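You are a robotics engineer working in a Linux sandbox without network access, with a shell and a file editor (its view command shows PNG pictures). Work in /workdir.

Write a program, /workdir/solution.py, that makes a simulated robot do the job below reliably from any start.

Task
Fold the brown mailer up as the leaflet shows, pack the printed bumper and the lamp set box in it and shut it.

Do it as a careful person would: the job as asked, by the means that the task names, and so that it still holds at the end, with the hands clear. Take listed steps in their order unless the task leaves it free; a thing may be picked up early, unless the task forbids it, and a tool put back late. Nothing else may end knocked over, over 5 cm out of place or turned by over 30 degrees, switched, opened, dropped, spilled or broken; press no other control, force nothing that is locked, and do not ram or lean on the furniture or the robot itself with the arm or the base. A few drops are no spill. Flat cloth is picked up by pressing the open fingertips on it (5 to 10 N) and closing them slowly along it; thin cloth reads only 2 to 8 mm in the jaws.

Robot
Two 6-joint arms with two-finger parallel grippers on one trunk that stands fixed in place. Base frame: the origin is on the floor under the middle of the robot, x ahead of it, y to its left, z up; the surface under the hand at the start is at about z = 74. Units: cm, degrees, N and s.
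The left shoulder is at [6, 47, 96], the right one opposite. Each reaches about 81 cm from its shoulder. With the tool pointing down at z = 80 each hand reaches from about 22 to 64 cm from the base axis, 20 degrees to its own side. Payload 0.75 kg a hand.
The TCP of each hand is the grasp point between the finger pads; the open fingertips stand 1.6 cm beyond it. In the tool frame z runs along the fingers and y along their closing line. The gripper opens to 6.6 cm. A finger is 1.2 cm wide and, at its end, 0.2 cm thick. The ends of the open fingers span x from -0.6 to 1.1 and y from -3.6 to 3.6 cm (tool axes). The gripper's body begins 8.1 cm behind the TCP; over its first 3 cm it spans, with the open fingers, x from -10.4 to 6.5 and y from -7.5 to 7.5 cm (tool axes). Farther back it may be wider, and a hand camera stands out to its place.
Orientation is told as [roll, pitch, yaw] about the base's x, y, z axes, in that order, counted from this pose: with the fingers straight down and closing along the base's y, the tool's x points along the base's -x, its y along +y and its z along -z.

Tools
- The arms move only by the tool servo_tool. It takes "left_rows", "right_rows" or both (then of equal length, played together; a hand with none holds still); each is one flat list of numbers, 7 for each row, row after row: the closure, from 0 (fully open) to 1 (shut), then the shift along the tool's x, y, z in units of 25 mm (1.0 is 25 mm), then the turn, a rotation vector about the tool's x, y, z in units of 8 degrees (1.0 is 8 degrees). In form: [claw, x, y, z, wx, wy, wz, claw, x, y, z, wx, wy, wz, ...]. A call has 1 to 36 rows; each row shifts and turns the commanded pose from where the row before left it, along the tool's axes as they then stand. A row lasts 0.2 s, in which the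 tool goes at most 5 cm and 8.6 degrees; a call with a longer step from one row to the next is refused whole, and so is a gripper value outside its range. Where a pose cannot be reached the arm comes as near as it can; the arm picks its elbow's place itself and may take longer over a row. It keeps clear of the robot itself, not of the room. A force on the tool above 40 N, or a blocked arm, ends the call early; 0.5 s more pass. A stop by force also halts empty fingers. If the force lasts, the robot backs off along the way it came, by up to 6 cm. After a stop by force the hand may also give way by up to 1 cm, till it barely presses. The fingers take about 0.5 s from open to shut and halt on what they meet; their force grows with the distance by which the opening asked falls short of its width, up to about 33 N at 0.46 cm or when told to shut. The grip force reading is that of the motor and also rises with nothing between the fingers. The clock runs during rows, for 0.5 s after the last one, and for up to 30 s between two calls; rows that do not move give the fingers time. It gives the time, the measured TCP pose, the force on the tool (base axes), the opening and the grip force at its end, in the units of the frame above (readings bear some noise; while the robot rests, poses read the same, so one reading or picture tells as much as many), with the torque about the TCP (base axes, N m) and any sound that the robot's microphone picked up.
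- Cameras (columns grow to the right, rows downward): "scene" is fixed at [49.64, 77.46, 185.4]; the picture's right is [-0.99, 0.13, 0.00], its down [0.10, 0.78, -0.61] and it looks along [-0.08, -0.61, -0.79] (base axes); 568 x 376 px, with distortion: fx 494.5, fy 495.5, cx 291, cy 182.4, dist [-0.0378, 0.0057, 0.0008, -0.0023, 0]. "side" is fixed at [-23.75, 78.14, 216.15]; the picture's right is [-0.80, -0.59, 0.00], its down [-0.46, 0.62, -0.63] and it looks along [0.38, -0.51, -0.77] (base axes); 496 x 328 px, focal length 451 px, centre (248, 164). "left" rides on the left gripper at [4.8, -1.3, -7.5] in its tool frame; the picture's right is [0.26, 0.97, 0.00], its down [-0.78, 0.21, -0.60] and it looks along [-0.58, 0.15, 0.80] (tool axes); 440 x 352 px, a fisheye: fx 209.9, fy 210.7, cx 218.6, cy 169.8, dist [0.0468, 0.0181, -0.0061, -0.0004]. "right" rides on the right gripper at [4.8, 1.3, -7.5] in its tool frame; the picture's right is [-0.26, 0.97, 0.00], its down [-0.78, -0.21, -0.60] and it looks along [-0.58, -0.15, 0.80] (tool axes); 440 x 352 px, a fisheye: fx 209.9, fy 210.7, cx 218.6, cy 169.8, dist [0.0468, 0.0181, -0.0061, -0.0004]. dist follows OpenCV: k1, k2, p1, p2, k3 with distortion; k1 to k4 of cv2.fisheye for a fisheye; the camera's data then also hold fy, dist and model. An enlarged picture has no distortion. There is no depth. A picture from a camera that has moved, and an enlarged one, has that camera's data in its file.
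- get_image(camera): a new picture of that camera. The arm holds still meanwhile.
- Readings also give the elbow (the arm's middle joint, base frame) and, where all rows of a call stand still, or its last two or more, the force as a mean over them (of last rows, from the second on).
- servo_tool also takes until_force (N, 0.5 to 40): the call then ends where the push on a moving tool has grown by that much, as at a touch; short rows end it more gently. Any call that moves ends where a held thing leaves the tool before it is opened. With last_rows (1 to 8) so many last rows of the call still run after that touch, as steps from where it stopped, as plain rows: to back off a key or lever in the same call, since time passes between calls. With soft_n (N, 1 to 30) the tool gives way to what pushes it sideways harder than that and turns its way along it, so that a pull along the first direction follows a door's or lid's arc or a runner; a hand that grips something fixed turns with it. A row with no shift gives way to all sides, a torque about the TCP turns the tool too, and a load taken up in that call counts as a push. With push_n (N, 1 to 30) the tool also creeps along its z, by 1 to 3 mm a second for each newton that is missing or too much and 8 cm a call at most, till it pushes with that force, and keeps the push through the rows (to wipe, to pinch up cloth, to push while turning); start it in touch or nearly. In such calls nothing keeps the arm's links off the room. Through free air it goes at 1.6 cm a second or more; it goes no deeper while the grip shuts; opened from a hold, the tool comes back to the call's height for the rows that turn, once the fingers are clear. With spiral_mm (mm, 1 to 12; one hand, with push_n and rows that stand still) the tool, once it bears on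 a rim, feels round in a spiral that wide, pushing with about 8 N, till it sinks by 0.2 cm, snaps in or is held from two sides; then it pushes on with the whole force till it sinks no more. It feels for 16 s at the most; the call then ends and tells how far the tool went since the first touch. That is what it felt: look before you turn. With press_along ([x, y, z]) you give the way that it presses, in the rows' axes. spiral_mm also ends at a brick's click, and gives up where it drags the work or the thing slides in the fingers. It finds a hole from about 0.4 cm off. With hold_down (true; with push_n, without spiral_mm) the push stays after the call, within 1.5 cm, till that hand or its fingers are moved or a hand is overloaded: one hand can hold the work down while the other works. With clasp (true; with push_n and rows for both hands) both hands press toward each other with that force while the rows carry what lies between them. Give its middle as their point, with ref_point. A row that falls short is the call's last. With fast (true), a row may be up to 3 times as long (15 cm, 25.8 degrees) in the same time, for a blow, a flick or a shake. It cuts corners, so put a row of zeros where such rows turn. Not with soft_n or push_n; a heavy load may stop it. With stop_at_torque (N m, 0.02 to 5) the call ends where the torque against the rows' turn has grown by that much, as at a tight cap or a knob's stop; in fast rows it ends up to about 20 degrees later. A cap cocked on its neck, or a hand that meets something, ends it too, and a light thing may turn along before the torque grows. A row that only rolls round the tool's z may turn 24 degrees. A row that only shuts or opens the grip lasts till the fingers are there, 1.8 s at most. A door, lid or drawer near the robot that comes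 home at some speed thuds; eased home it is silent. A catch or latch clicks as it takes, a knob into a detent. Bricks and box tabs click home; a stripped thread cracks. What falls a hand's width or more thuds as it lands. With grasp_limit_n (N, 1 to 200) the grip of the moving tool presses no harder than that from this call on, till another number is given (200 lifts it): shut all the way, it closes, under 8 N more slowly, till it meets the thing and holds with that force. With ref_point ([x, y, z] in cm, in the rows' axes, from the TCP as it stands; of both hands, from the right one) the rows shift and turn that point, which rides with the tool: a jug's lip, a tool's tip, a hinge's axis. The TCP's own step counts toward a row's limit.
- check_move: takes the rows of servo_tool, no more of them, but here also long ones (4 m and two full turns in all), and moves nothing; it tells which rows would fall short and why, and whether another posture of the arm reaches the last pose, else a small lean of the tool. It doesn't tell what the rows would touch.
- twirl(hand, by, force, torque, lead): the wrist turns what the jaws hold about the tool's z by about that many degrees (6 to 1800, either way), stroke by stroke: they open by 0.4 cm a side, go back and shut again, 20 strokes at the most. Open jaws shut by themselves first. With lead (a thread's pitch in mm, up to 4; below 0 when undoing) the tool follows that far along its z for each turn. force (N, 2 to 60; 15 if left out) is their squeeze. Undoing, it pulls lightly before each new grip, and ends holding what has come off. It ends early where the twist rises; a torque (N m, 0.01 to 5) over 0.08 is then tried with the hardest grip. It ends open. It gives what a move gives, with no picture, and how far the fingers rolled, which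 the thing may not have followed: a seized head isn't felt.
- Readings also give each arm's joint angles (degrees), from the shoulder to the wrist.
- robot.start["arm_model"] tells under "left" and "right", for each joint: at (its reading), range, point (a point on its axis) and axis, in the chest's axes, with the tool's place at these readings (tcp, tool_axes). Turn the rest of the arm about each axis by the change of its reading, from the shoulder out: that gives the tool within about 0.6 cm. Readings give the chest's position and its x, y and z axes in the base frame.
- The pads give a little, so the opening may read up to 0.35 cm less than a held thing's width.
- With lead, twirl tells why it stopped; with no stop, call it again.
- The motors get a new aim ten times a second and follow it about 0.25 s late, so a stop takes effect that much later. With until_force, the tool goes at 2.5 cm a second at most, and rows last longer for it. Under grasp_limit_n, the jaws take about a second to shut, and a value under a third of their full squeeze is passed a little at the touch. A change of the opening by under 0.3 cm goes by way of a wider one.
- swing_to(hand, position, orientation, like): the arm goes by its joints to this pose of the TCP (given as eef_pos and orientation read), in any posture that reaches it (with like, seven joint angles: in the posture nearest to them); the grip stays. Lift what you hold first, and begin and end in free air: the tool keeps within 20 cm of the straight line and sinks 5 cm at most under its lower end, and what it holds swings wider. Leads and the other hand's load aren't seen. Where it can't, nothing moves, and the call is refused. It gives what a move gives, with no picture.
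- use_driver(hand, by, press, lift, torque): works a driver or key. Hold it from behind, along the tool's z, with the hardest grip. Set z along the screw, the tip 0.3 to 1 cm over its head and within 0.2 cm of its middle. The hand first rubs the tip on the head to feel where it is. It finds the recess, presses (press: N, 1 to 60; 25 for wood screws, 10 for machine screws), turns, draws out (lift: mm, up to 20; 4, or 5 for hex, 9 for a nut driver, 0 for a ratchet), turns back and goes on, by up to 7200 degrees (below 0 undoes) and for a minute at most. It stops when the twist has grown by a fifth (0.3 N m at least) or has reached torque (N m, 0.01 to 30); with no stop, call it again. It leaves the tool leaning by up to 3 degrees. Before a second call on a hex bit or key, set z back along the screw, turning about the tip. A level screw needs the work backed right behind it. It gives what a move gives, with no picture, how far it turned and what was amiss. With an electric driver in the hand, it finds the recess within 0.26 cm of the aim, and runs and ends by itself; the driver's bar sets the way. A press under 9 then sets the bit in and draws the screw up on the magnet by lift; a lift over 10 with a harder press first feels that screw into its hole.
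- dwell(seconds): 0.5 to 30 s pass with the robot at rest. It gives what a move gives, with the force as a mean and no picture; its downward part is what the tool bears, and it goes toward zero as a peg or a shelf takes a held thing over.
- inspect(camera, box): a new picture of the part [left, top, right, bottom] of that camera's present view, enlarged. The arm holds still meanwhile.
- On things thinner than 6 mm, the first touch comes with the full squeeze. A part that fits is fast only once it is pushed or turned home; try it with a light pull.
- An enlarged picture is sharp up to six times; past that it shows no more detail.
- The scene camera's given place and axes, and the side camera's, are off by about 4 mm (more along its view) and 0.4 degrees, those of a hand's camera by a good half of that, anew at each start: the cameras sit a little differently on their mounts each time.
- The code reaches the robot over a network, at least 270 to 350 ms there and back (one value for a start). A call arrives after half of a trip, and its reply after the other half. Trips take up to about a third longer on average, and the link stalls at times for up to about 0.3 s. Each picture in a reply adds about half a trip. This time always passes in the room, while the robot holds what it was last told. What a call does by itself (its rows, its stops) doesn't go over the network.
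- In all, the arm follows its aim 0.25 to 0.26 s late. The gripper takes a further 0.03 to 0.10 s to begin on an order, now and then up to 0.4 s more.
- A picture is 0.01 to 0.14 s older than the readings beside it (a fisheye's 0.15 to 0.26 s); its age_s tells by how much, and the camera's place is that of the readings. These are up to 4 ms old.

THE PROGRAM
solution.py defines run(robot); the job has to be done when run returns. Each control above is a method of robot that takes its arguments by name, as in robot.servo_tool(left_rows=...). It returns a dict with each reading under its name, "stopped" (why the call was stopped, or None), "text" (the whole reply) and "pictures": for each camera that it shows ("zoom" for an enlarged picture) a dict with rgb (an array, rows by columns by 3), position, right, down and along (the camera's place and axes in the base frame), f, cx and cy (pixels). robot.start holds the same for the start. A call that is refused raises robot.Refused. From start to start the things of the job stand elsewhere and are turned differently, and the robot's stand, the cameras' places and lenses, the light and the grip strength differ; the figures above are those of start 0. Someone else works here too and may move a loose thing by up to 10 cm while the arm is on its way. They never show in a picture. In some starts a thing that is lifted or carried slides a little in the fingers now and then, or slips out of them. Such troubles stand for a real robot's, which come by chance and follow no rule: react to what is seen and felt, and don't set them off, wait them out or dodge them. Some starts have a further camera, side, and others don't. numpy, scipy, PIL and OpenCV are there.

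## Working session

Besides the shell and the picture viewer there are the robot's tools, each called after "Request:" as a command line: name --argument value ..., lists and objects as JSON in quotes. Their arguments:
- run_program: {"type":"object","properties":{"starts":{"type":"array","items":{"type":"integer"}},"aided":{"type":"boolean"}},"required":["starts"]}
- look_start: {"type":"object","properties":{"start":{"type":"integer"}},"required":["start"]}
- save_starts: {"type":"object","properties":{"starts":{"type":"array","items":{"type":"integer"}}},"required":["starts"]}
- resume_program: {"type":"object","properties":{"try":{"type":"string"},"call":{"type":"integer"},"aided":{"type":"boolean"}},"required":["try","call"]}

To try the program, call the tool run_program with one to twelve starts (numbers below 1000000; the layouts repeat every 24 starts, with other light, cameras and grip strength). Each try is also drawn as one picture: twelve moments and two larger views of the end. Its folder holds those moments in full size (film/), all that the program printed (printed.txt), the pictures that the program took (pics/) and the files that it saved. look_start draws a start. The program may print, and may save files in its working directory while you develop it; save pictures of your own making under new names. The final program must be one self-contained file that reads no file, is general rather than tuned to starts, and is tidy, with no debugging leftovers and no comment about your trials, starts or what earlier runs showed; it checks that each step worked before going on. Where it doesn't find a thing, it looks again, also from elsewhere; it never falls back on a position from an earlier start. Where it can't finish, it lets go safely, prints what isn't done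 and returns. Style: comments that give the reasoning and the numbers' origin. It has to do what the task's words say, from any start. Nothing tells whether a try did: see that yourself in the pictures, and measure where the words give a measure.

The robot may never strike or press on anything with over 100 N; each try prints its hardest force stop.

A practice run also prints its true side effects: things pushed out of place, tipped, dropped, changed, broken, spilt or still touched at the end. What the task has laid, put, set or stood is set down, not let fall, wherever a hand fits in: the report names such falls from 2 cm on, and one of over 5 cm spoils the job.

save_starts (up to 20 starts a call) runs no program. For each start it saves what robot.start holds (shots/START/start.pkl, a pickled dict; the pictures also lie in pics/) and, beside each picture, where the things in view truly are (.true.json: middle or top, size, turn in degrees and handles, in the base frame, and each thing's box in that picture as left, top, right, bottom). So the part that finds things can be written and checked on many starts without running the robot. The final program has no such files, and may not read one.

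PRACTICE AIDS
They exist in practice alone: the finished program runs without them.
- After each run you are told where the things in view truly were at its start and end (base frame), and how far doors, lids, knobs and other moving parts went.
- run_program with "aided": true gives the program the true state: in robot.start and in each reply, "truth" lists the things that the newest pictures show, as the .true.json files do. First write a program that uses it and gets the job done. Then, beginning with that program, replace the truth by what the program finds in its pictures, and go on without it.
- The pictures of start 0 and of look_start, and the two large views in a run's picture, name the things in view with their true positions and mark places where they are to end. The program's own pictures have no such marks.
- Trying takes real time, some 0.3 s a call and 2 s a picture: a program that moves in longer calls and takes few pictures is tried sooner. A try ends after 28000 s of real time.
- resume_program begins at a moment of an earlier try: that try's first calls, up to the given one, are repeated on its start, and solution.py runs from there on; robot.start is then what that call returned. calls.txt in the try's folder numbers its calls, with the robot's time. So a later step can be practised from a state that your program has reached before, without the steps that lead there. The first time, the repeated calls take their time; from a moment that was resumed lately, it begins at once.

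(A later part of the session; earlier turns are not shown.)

```bash
cd /workdir && ls && wc -l src/*.py dev/*.py
```

```text
dev
fin.sh
last.sh
mk.sh
mks.sh
old
pics
res.sh
runs
shots
show.sh
solution.py
src
start0
   233 src/a_core.py
   340 src/b_see.py
   385 src/c_fold.py
   276 src/d_shut.py
   100 src/e_job.py
    88 dev/bot.py
    21 dev/cal.py
    28 dev/cal2.py
    19 dev/cal3.py
   117 dev/devlib.py
    23 dev/e1.py
    17 dev/e2.py
    14 dev/e3.py
    11 dev/f0.py
    33 dev/f1.py
    25 dev/f2.py
    27 dev/f3.py
    12 dev/f4.py
    16 dev/f5.py
    36 dev/f6.py
    44 dev/g.py
    33 dev/h.py
    20 dev/i.py
    33 dev/idk.py
    24 dev/j.py
    18 dev/kin.py
   124 dev/lib.py
    33 dev/mock.py
    14 dev/mont.py
    16 dev/opt.py
    37 dev/p1.py
    40 dev/p2.py
     2 dev/r1.py
     5 dev/r2.py
     6 dev/r3.py
    13 dev/rect.py
    12 dev/rest.py
    18 dev/sab.py
    24 dev/t_lay.py
    27 dev/t_look.py
    11 dev/t_search.py
    11 dev/t_shut.py
    13 dev/t_spot.py
    22 dev/t_spot2.py
    20 dev/t_tray.py
    16 dev/top.py
  2457 total
```

```bash
cd /workdir && cat src/c_fold.py
```

```text
# ---------------------------------------------------------------------------------------------------- folding the tray

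class Unfinished(Exception):
    pass


FRONT, BACK = -1, 1
NAME = {FRONT: 'front', BACK: 'back'}
ROOM = np.array([0, 0, TABLE]), 0.      # the frame for way points in base coordinates
PINCHED = 0.08                          # shut fingers read about 0.01 when empty and 0.15 or more on one layer of card
# How an end wall is swung by its ear: the fingers' spin on the ear, the wall's angles and the ear's angle at each. The ear
# turns from inward to outward on the way, which keeps the wrist within its range and the hand off the card. The back wall
# goes farther than the front one because the lid's weight draws it back.
SWING = {FRONT: (48, [0, 50, 90, 110, 140], [85, 85, 0, -25, -40]),
         BACK: (35, [0, 30, 60, 90, 110, 140, 162], [80, 72, 38, -5, -45, -58, -72])}
# Postures like those of the folds to come; a look at the flat mailer from each shows the arms' errors there.
SURVEY = [P(0, 14, 12, 0, 10, 0), P(0, 11, 10, -20, 0, 0), P(0, 11, 10, 20, 0, 0), P(-5, 8, 5, 0, 25, 90),
          P(0, 14, 8, 0, 20, -90), P(3, 9, 5, -5, 65, -90), P(5, 11, 4, 7, 55, -99), P(-1, 11, 7, 0, 8, -180)]
BESIDE = P(0, 20, 13, 0, 20, -90)       # from here the hand camera sees its side of the half folded mailer


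def on_ear(end, wall, ear, spin, gap=0., jaw=0, away=0., dy=0.):
    """The way point that pinches the middle of an end wall's ear, with wall and ear at these angles from flat."""
    c, s = polar(1, wall)
    up, inward, Y = np.array([end * c, 0, s]), np.array([-end * s, 0, c]), np.array([0, 1., 0])
    c, s = polar(1, ear)
    along, normal = c * Y + s * inward, c * inward - s * Y
    c, s = polar(1, spin)
    z = -(c * along + s * up)
    tip = np.array([5.15 * end, 8.5 + dy, 0.15]) + 2.3 * up + 2.1 * along - away * z
    back, out, roll = Rot.from_matrix(np.c_[np.cross(-normal, z), -normal, z] @ DOWN).as_euler('YXZ', degrees=True)
    return P(*tip, back, -out, wrap(roll + 60 * end) - 60 * end, gap, jaw)


class Folder(Eyes):
    def hover(self):
        """Both hands over the near half of the mailer (the cameras look ahead), as far as both reach."""
        middle = np.clip(self.world([4, 0, 0]) - [5, 0, 0], [28, -8, TABLE], [41, 8, TABLE])
        self.both([P(0, 14, 16, 0, 10, 0)], 20, 80, frame=(middle, 0.))

    def find_blank(self):
        """Searches all cameras' pictures for the flat mailer; the hands stand elsewhere each time, as they hide part of it."""
        for x, y in ((32, 18), (28, 28), (38, 14)):
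            self.both([P(x, y, 28)], 20, 80, frame=ROOM)
            views = self.fixed_views() + [self.view(hand) for hand in SIDE]
            guesses = [view.search(pieces(), [40, 0], 26, np.arange(-180, 180, 3.)) for view in views]
            _, self.origin, self.heading = max(guesses, key=lambda guess: guess[0])
            self.hover()
            # Only the lid tells the mailer's two ends apart, so each guess is also tried half a turn round.
            if self.adopt([(origin, heading + turn) for _, origin, heading in guesses for turn in (0, 180)], self.pictures(*SIDE)):
                return
        raise Unfinished('the mailer was not found')

    def find_again(self):
        self.hover()
        if self.refresh(*SIDE, cm=1, deg=2):
            return
        if self.standing:
            raise Unfinished('the mailer was lost from sight')
        self.find_blank()

    def on_card(self, point, margin):
        """Whether a point is on the flat mailer, taken as three rectangles (lengthwise, side walls, ears) grown by margin."""
        x, y = abs(self.local(point)[:2]) - margin
        return abs(self.local(point)[0] - 5) - margin < 15.9 and y < 8.2 or x < 5.2 and y < 20.9 or x < 10.7 and y < 12.7

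    def drag(self, x):
        """Slides the mailer, under two shut fingertips 20 cm apart, till it lies square with its base at this x."""
        F = lambda z: P(0, 10, z, 0, 8, 0, 0)
        usable = lambda p: self.on_card(p, -1.4) and not (self.standing and self.local(p)[0] < 0)

        def fingers():
            left, right = (self.read(hand)[0] * [1, 1, 0] for hand in SIDE)
            return (left + right) / 2 + [0, 0, TABLE], np.degrees(np.arctan2(right[0] - left[0], left[1] - right[1]))
        for attempt in range(14):
            self.heading = wrap(self.heading)
            # The mailer turns about the middle of its outline, where it sweeps least, and by no more than the wrists allow.
            pivot = self.world([4, 0, 0])
            shift, turn = [x + 4, 1, TABLE] - pivot, float(np.clip(-self.heading, -50, 50))
            if np.linalg.norm(shift) < 1.2 + 0.1 * attempt and abs(turn) < 3 + 0.3 * attempt:
                return
            if np.linalg.norm(shift) > 4 and abs(turn) > 40:
                turn = 0.
            carried = lambda p: pivot + shift + rot('Z', turn) @ (p - pivot)
            span = rot('Z', -turn / 2) @ [0, 10, 0]
            spots = [pivot + [i, j, 0] for i in range(-10, 11) for j in range(-10, 11)]
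            spot = min((p for p in spots if usable(p + span) and usable(p - span)),
                       key=lambda p: sum(((q - [38, 0, TABLE])**2).sum() for q in (p, carried(p))))
            # Each hand is sent half a centimetre below where the card stops it, which presses with about 6 N.
            lead, depth = [F(9), F(1.5), F(1), F(0.4)], {hand: 0. for hand in SIDE}
            for _ in range(6):
                self.move({hand: lead + [F(depth[hand])] for hand in SIDE}, 20, frame=(spot, -turn / 2))
                lead, lack = [], {hand: max(0, 0.5 - self.lag(hand)[2]) for hand in SIDE}
                if max(lack.values()) < 0.12:
                    break
                depth = {hand: depth[hand] - lack[hand] for hand in SIDE}
            # The soft arms fall short against the friction; a second move makes up for that.
            (start, start_angle), aim, aim_angle = fingers(), carried(spot), turn / 2
            for _ in range(2):
                moved = self.move({hand: [F(depth[hand])] for hand in SIDE}, 6, 18, frame=(aim, aim_angle))
                at, angle = fingers()
                if not moved:
                    break
                aim = aim + np.clip(carried(start) - at, -1.5, 1.5)
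                aim_angle += np.clip(start_angle + turn - angle, -8, 8)
            self.origin = at + rot('Z', angle - start_angle) @ (self.origin - start)
            self.heading += angle - start_angle
            self.both([F(0.6), F(10)], 10, frame=(at, angle))
            if not self.refresh(*SIDE, cm=1, deg=2):
                self.find_again()
        raise Unfinished('the mailer could not be slid into place')

    def survey(self):
        for pose in SURVEY:
            self.both([pose], 20, 80)
            self.refresh(*SIDE, cm=0, deg=0)
        self.both([P(0, 16, 12, 0, 10, 0)], 20, 80)

    def hold(self, hand, x, y, out):
        """Holds flat card down with the shut fingertips; with its own friction, much over 17 N would stop the arm."""
        F = lambda z: P(x, y, z, 0, out, 0, 0)
        self.go(hand, [F(7), F(1.5), F(1), F(0.6), F(0.3)], 20)
        self.press(hand, 17)

    def unhold(self, hand, up):
        self.step(hand, [(0, up, 0)])
        self.settle(hand)

    def lift_edge(self, hand, x, edge, length, roll, push):
        """Gets one finger of the open hand under a flap that lies flat, with its cut edge at Y = edge and its crease length within.

        The pad is pushed against the edge, by a command that lies push cm beyond it, and lifts it by friction along its arc.
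        That breaks the crease; the flap then stays high enough for the finger to go under. Gives by how much the edge was felt
        farther out than thought.
        """
        floor = 0.
        F = lambda y, z, dx=0: P(x + dx, y, floor + z, 0, 8, roll, OPEN, 1 if roll == 0 else -1)
        # The edge is only 0.3 high, so the table is felt for first, and then the edge.
        lead = [F(edge + 1, 5), F(edge + 1.1, 1.2), F(edge + 1.15, 0.6), F(edge + 1.2, 0.2)]
        for aim in np.arange(-0.3, -1.6, -0.35):
            self.go(hand, lead + [F(edge + 1.25, aim)], 20)
            lead = []
            if self.lag(hand)[2] > 0.25:
                break
        floor = aim + self.lag(hand)[2]
        # The arm's give carries the finger forward along the edge, which the offset of -0.35 in X takes back.
        lead, last, behind = [F(edge + 1.2, 0)], np.inf, 0.
        for aim in np.arange(edge - 0.7, edge - 2.8, -0.4):
            if not self.go(hand, lead + [F(aim, 0.3 * max(0, behind - 0.2), -0.35)], 3):
                return 0.
            lead, behind = [], self.lag(hand)[1]
            felt = aim + behind
            if last - felt < 0.17 and behind > 0.6 or behind > 1.4:
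                break
            last = felt
        else:
            return 0.
        A = lambda f, r=length, d=push, dx=-0.35: F(felt - length + polar(r, f)[0] - d, 0.3 + polar(r, f)[1], dx)
        self.go(hand, [A(f) for f in np.linspace(0, 48, 7)], 5)
        self.go(hand, [A(48, length, 0, 0), A(40, length + 1, 0, 0), A(20, length + 1.2, 0, 0), F(felt + 1, 0.4), F(felt + 0.3, 0.3)], 10)
        self.go(hand, [F(felt - 0.7, 0.35), A(15, length - 0.3, 0.7, 0), A(30, length - 1, 0.7, 0), A(42, length - 1.5, 0.5, 0)], 5)
        return felt + 0.1 - edge

    def take_ear(self, hand, end, place):
        """Lifts an end wall's ear and pinches it; gives lift_edge's offset. The wall's own crease is too stiff to lift by its edge."""
        holder, x = OTHER[hand], 7.5 * end
        F = lambda y, z, gap: P(x, y, z, 0, 8, 0, gap, 1)
        for attempt in range(5):
            if np.linalg.norm(self.origin - [place, 1, TABLE]) > 3.5 or abs(self.heading) > 9:
                self.drag(place)
            self.move({hand: [P(x, 14, 10, 0, 8, 0)], holder: [P(4 * end, 8, 10, 0, 18, 0, 0)]}, 20)
            expected = self.origin
            self.hold(holder, 4 * end, 5, 18)
            self.refresh(hand)
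            if np.linalg.norm(self.origin - expected) < 2:
                dy = self.lift_edge(hand, x, 13.15, 4.65, 0, 1.2 + 0.15 * (attempt % 3))
                shut, ajar = on_ear(end, 0, 82, 15, dy=dy), on_ear(end, 0, 82, 15, 3, 1, dy=dy + 0.4)
                self.go(hand, [F(9.7 + dy, 2.2, 4.5), ajar, shut, shut], 6)
                if self.width(hand) > PINCHED:
                    self.lying -= {(NAME[end] + ' ear', 1)}
                    return dy
                self.go(hand, [ajar, ajar, F(11, 7, 4)], 10)
            self.unhold(holder, 7)
        raise Unfinished(f'the {NAME[end]} wall could not be taken by its ear')

    def wall(self, end, place):
        """Folds the front or back wall up, with its left ear for a handle."""
        hand, holder = 'left', 'right'
        spin, walls, ears = SWING[end]
        dy = self.take_ear(hand, end, place)
        # The holder moves out to the side flap, beyond the sweep of the wall and the lid's wing.
        self.unhold(holder, 7)
        self.hold(holder, 0, 17.5, 20)
        self.refresh(hand)
        # The crease is broken with the fingers square on the ear; then they take the spin that the rest of the swing needs.
        A = lambda f, *grip: on_ear(end, f, np.interp(f, [0, 30], [82, np.interp(30, walls, ears)]), *grip, dy=dy)
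        self.go(hand, [A(f, 15) for f in (10, 20, 30, 40, 50, 62, 62, 62)], 6)
        self.go(hand, [A(f, 15) for f in (50, 40, 30)] + [A(30, 15, 1.2, 1)] * 2, 6)
        self.go(hand, [A(30, (15 + spin) / 2, 1.2, 1), A(30, spin, 1.2, 1), A(30, spin), A(30, spin)], 6)
        # Near the end of the swing the arm is sent lower, to make up for its give. Held there, the crease sets in 6 s.
        G = lambda f, **grip: (on_ear(end, f, np.interp(f, walls, ears), spin, dy=dy, **grip)
                               - P(0, 0, np.interp(f, [135, 162], [0, 1.5]), gap=0))
        self.go(hand, [G(f) for f in np.linspace(35, 90, 12)], 6)
        self.go(hand, [G(f) for f in np.linspace(95, 140, 10)], 6)
        for f in np.linspace(140, walls[-1], 4)[1:]:
            self.go(hand, [G(f)], 6)
        self.wait(6)
        if self.width(hand) < PINCHED:
            raise Unfinished(f'the {NAME[end]} wall slipped from the fingers')
        self.go(hand, [G(f) for f in np.linspace(walls[-1], 88, 14)[1:]], 6)
        self.go(hand, [G(88, gap=2.5), G(88, gap=2.5), G(88, gap=2.5, away=7)], 10)
        self.settle(hand)
        self.unhold(holder, 9)
        self.lying -= {(part, s) for part in (NAME[end] + ' ear', 'front' if end == FRONT else 'lid') for s in (1, -1)}
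        self.standing.append(([4.6 * end, -13.5, -1], [6.8 * end, 13.5, 6.2]))
        if end == BACK:
            self.standing.append(([5, -13, 5], [10, 13, 21]))
        self.go(hand, [P(0, 18, 12, 0, 10, 0, 0)], 20)
        self.refresh(*SIDE, cm=1, deg=3)

    def over(self, hand, roll, gap=0.):
        """Goes to the hand's own side of the tray and rolls there, clear of the lid."""
        self.go(hand, [P(-4, 20, 14, 0, 10, self.goal[hand][6], gap), P(-4, 20, 14, 0, 10, roll, gap)], 20, 80)

    def inspect_side(self, hand):
        self.go(hand, [BESIDE], 20, 80)
        self.settle(hand)
        self.refresh(hand, cm=0.4, deg=1.5)

    def grab(self, hand, y, out, place, tilt):
        """Pinches the front wall from above, carries the mailer square to x = place, and presses it on the table.

        The hand leans out of the other one's way; tilt is the wall's lean inward.
        """
        F = lambda z, gap, x=-5.2, back=0: P(x, y, z, back, out, 90, gap)
        for _ in range(3):
            self.over(hand, 90, 4)
            self.go(hand, [F(9, 4.5, -5.5)], 20, 80)
            # The fingers shut slowly: a jolt would let the back wall sag.
            self.go(hand, [F(3.2, 4.5, -5.5), *[F(3.2, gap) for gap in np.linspace(4, 0, 11)], F(3.2, 0)], 10)
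            if PINCHED < self.width(hand) < 0.7:
                break
            self.step(hand, [(0, 0, 4), (0, 0, 4), (0, 8, 4)])
            self.over(hand, -90, OPEN)
            self.inspect_side(hand)
        else:
            raise Unfinished('the front wall could not be gripped')
        self.origin, self.heading = np.array([place, 0, TABLE]), 0.
        self.go(hand, [F(3.3, 0, -5.2, tilt)], 6, 15)
        self.press(hand, 15)
        self.origin = self.origin + (self.read(hand)[0] - self.goal[hand][:3]) * [1, 1, 0]
        self.unsure(0.4, 1)

    def ungrab(self, hand):
        self.relax(hand)
        self.step(hand, [(0, 0, 1), (0, 0, 2), (-0.3, 0, 4), (-0.3, 7, 4)], 15)
        self.over(hand, 90, 4)
        self.settle(hand)

    def sweep(self, hand, end, plane, hinge, low, back, radius, give):
        """Folds an ear or wing right round against its upright panel, which stands at X = end * plane; whether it got there.

        The hand comes from the side. One finger pushes the flap round its hinge (at Y = hinge), following the panel as that
        gives way inward, and the other backs the panel. At last both clamp the two layers, which the opening shows.
        """
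        def B(f, behind, r=None):
            y, n = polar(r or np.interp(f, [118, 150], [radius, 2.6]), f)
            n += np.interp(f, [0, 30, 70, 110], [0, give, give, 0])
            z = low + np.interp(f, [65, 110], [0, 0.3])
            return P(end * (plane - n), hinge + y, z, back, 65, -90, np.clip(n + behind, 0, OPEN), -end)
        near, z = B(-50, 2.8, 4.5), low + 0.3
        self.go(hand, [np.r_[near[0], 17, low + 2.4, near[3:]]], 20, 80)
        self.settle(hand)
        self.go(hand, [near], 10)
        self.go(hand, [B(f, 2.8) for f in range(-30, 91, 20)], 5)
        # The backing finger stays wide till its tip is well past the corner, in whose groove it would catch.
        self.go(hand, [B(105, 2.5), B(118, 2)], 5)
        self.go(hand, [B(135, 0.15), B(150, 0.15)], 5)
        self.go(hand, [P(end * (plane - 0.3), hinge - 2.3, z, back, 65, -90, 0)] * 3, 4)
        if not 0.3 < self.width(hand) < 1:
            self.go(hand, [P(end * (plane + 0.5), y, z, back, 65, -90, 2.5) for y in (hinge - 2.3, hinge + 7)], 6)
            return False
        self.wait(3)
        # The panel stays backed while the flap springs out to where it rests, at about 100 degrees.
        self.go(hand, [B(150, 0.15), B(130, 0.15), B(110, 0.15), B(95, 1.2),
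                       P(end * (plane - 3.1), hinge + 2.5, z + 1, back, 65, -90, 5, -end),
                       P(end * (plane - 3.1), 16, z + 3.4, back, 65, -90, 3, -end)], 8)
        return True

    def ear(self, hand, end):
        if abs(self.goal[hand][6] + 90) > 20:
            self.over(hand, -90)
        for attempt in range(4):
            self.inspect_side(hand)
            # Lower than 3.5 the hand camera would touch the side flap.
            if self.sweep(hand, end, 5.28, 8.5, 3.5, -5 * end, 3.2, 0.4 + 0.25 * (attempt % 3)):
                self.standing.append(([0.4 * end, 7.2 * SIDE[hand], -1], [5 * end, 9 * SIDE[hand], 5.8]))
                return
        raise Unfinished(f'the {hand} {NAME[end]} ear is not folded in')

    def nudge(self, hand):
        """Pushes the back wall past upright by the lid's wing and lets go slowly. Sagging, it would lift its ears into the roll."""
        F = lambda x, y=10.3: P(x, y, 12, 0, 65, -90, OPEN, 1)
        self.go(hand, [F(8.5, 17), F(8.5)], 15, 80)
        self.go(hand, [F(4.4), F(4.4)], 3)
        self.go(hand, [F(6.8)], 1.2)
        self.go(hand, [F(8), F(8, 17)], 12)

    def side_wall(self, hand):
        """Raises a side wall and rolls its inner half down over the ears. Its creases lie at Y = 8.82, 14.63 and 15.31."""
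        F = lambda y, z, gap=OPEN, jaw=-1, out=8: P(-2.8, y, z, 0, out, -180, gap, jaw)
        self.over(hand, -90, OPEN)
        # Lifted by its edge, the flap folds at the outermost crease; the inner wall then stands up and is pinched.
        for attempt in range(4):
            self.inspect_side(hand)
            self.go(hand, [P(-2.8, 20, 14, 0, 8, -180)], 20, 80)
            dy = self.lift_edge(hand, -2.8, 20.85, 5.85, -180, 1.2 + 0.15 * (attempt % 3))
            self.go(hand, [F(dy + 16.6, 3.2, 4.5), F(dy + 16.1, 3.3, 3), F(dy + 15.6, 3.4, 0, 0), F(dy + 15.6, 3.4, 0, 0)], 5)
            if self.width(hand) > PINCHED:
                break
            self.go(hand, [F(dy + 16.3, 3.4, 3), F(dy + 16.3, 3.4, 3), F(dy + 18, 12, 4)], 10)
        else:
            raise Unfinished(f'the {hand} side wall could not be lifted')

        def A(outer):
            """Holds the inner wall near upright while the outer one stands at this angle."""
            lean = 82 + outer / 8
            y, z = np.add(polar(5.81, outer), polar(np.interp(outer, [40, 90], [3.4, 3.05]), lean))
            return F(dy + 9.27 - outer / 200 + y, z + 0.15, 0, 0, 90 - lean)
        self.go(hand, [A(f) for f in range(10, 91, 10)], 6)
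        self.lying -= {('flap', SIDE[hand])}
        # The middle crease is still unbroken and would not take part in the roll. The fingers pinch the narrow top panel and tilt
        # it against the outer wall. They come down beyond where that wall springs back to (Y = 13.3), so as not to snag on it.
        O = lambda y, z, gap, out=12: P(-0.9, y, z, -9, out, -180, gap, -1)
        self.go(hand, [F(8.8, 9.7, 3.4, -1, -3), O(12, 9, 3.4, 5), O(14.2, 8, 3.6), O(14.2, 4.6, 3.6), O(12, 5.2, 3.4)], 8)
        self.go(hand, [O(10.1, 5.8, 3.0)] * 2, 6)
        self.go(hand, [O(10.1, 5.8, 1.5), O(10.1, 5.8, 0), O(10.1, 5.8, 0)])
        if self.width(hand) < PINCHED:
            raise Unfinished(f'the {hand} side wall slipped from the fingers')
        for outer, lean in ((68, 88), (56, 98), (45, 108)):
            y, z = polar(5.55, outer)
            self.go(hand, [O(9 + y, z + 0.15, 0, 90 - lean)] * 2, 5)
        self.wait(2)
        self.go(hand, [O(13.8, 4.2, 3, -10)] * 2)
        self.go(hand, [O(14.8, 6, 4, 0), O(14.8, 12.5, 4, 0), F(19, 12.5, 3.4, 1, 10)], 12)
        self.settle(hand)
        self.roll(hand)

    def roll(self, hand):
        """Rolls the inner wall over and down till its tab is heard to click into the slot; without that it would spring open."""
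        inner = lambda y, z, gap, out=14: P(-1.4, y, z, -7, out, -180, gap, 1)
        outer = lambda z, gap, out, y=8.9: P(-1.4, y, z, -7, out, -180, gap, -1)
        astride = lambda z, gap, y=8.5, out=0: P(-1.4, y, z, -7, out, -180, gap)
        on_top = lambda z: P(0, 8.5, z, -15, 0, -180, 0)
        self.clicks = 0
        # The inner finger pushes the wall upright and goes on over its ridge (Y = 8.5, 6 high).
        self.go(hand, [inner(19, 6, 3.4), inner(14, 6.2, 3.4), inner(10.5, 6.8, 3.4), inner(8.6, 7.0, 3.2)], 10)
        lead = [inner(7.6, 6.8, 2.8), inner(7.2, 6.0, 2.4)]
        for _ in range(4):
            # It wipes down close to the ridge, which folds the top panel first; the outer finger backs the outer wall.
            wipe = lead + [inner(7.15, 5.2, 2.2), inner(7.1, 4.4, 2.0, 10), outer(3.2, 2.3, 5), outer(2.4, 2.7, 2), outer(1.8, 2.9, 0)]
            if all(self.go(hand, [p, p], 4) and self.lag(hand)[2] < 1.2 for p in wipe):
                # The fingers close gently on the foot and draw it down, which takes the tab to the slot.
                for gaps in ((2.5, 2.0, 1.6, 1.2, 0.8), (1.3, 0.8), (1.3, 0.8)):
                    for gap in gaps:
                        self.go(hand, [outer(1.8, gap, 2)] * 3, 4)
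                    self.go(hand, [outer(1.3, 0.75, -2), outer(0.7, 0.75, -6), outer(0.7, 0.75, -6)], 3)
                    if self.clicks:
                        break
                    self.step(hand, [(0, 0, 1.3)] * 3)
                self.go(hand, [astride(1.2, 3, out=-4)] * 2)
            self.go(hand, [astride(7.5, 3), astride(7.5, 0)], 10)
            self.settle(hand)
            # A press on the ridge seats the tab.
            self.go(hand, [on_top(7.3)])
            self.go(hand, [on_top(5.6)] * 2, 3)
            self.go(hand, [on_top(8), astride(9, 3, 16, 12)], 10)
            if self.clicks:
                return
            # Sprung open, the wall is too limp to be pushed by its inner half; the outer finger brings it back and stays behind it.
            self.go(hand, [outer(7, 6, 18, 15.5), outer(3.8, 6, 18, 14.5), outer(4.4, 5, 18, 11), outer(5.2, 3.4, 18, 9.2)], 6)
            lead = [outer(5.2, 2.5, 18, 9.0), outer(5.0, 2.2, 16, 9.1)]
        raise Unfinished(f'the {hand} side wall has not clicked home')
```

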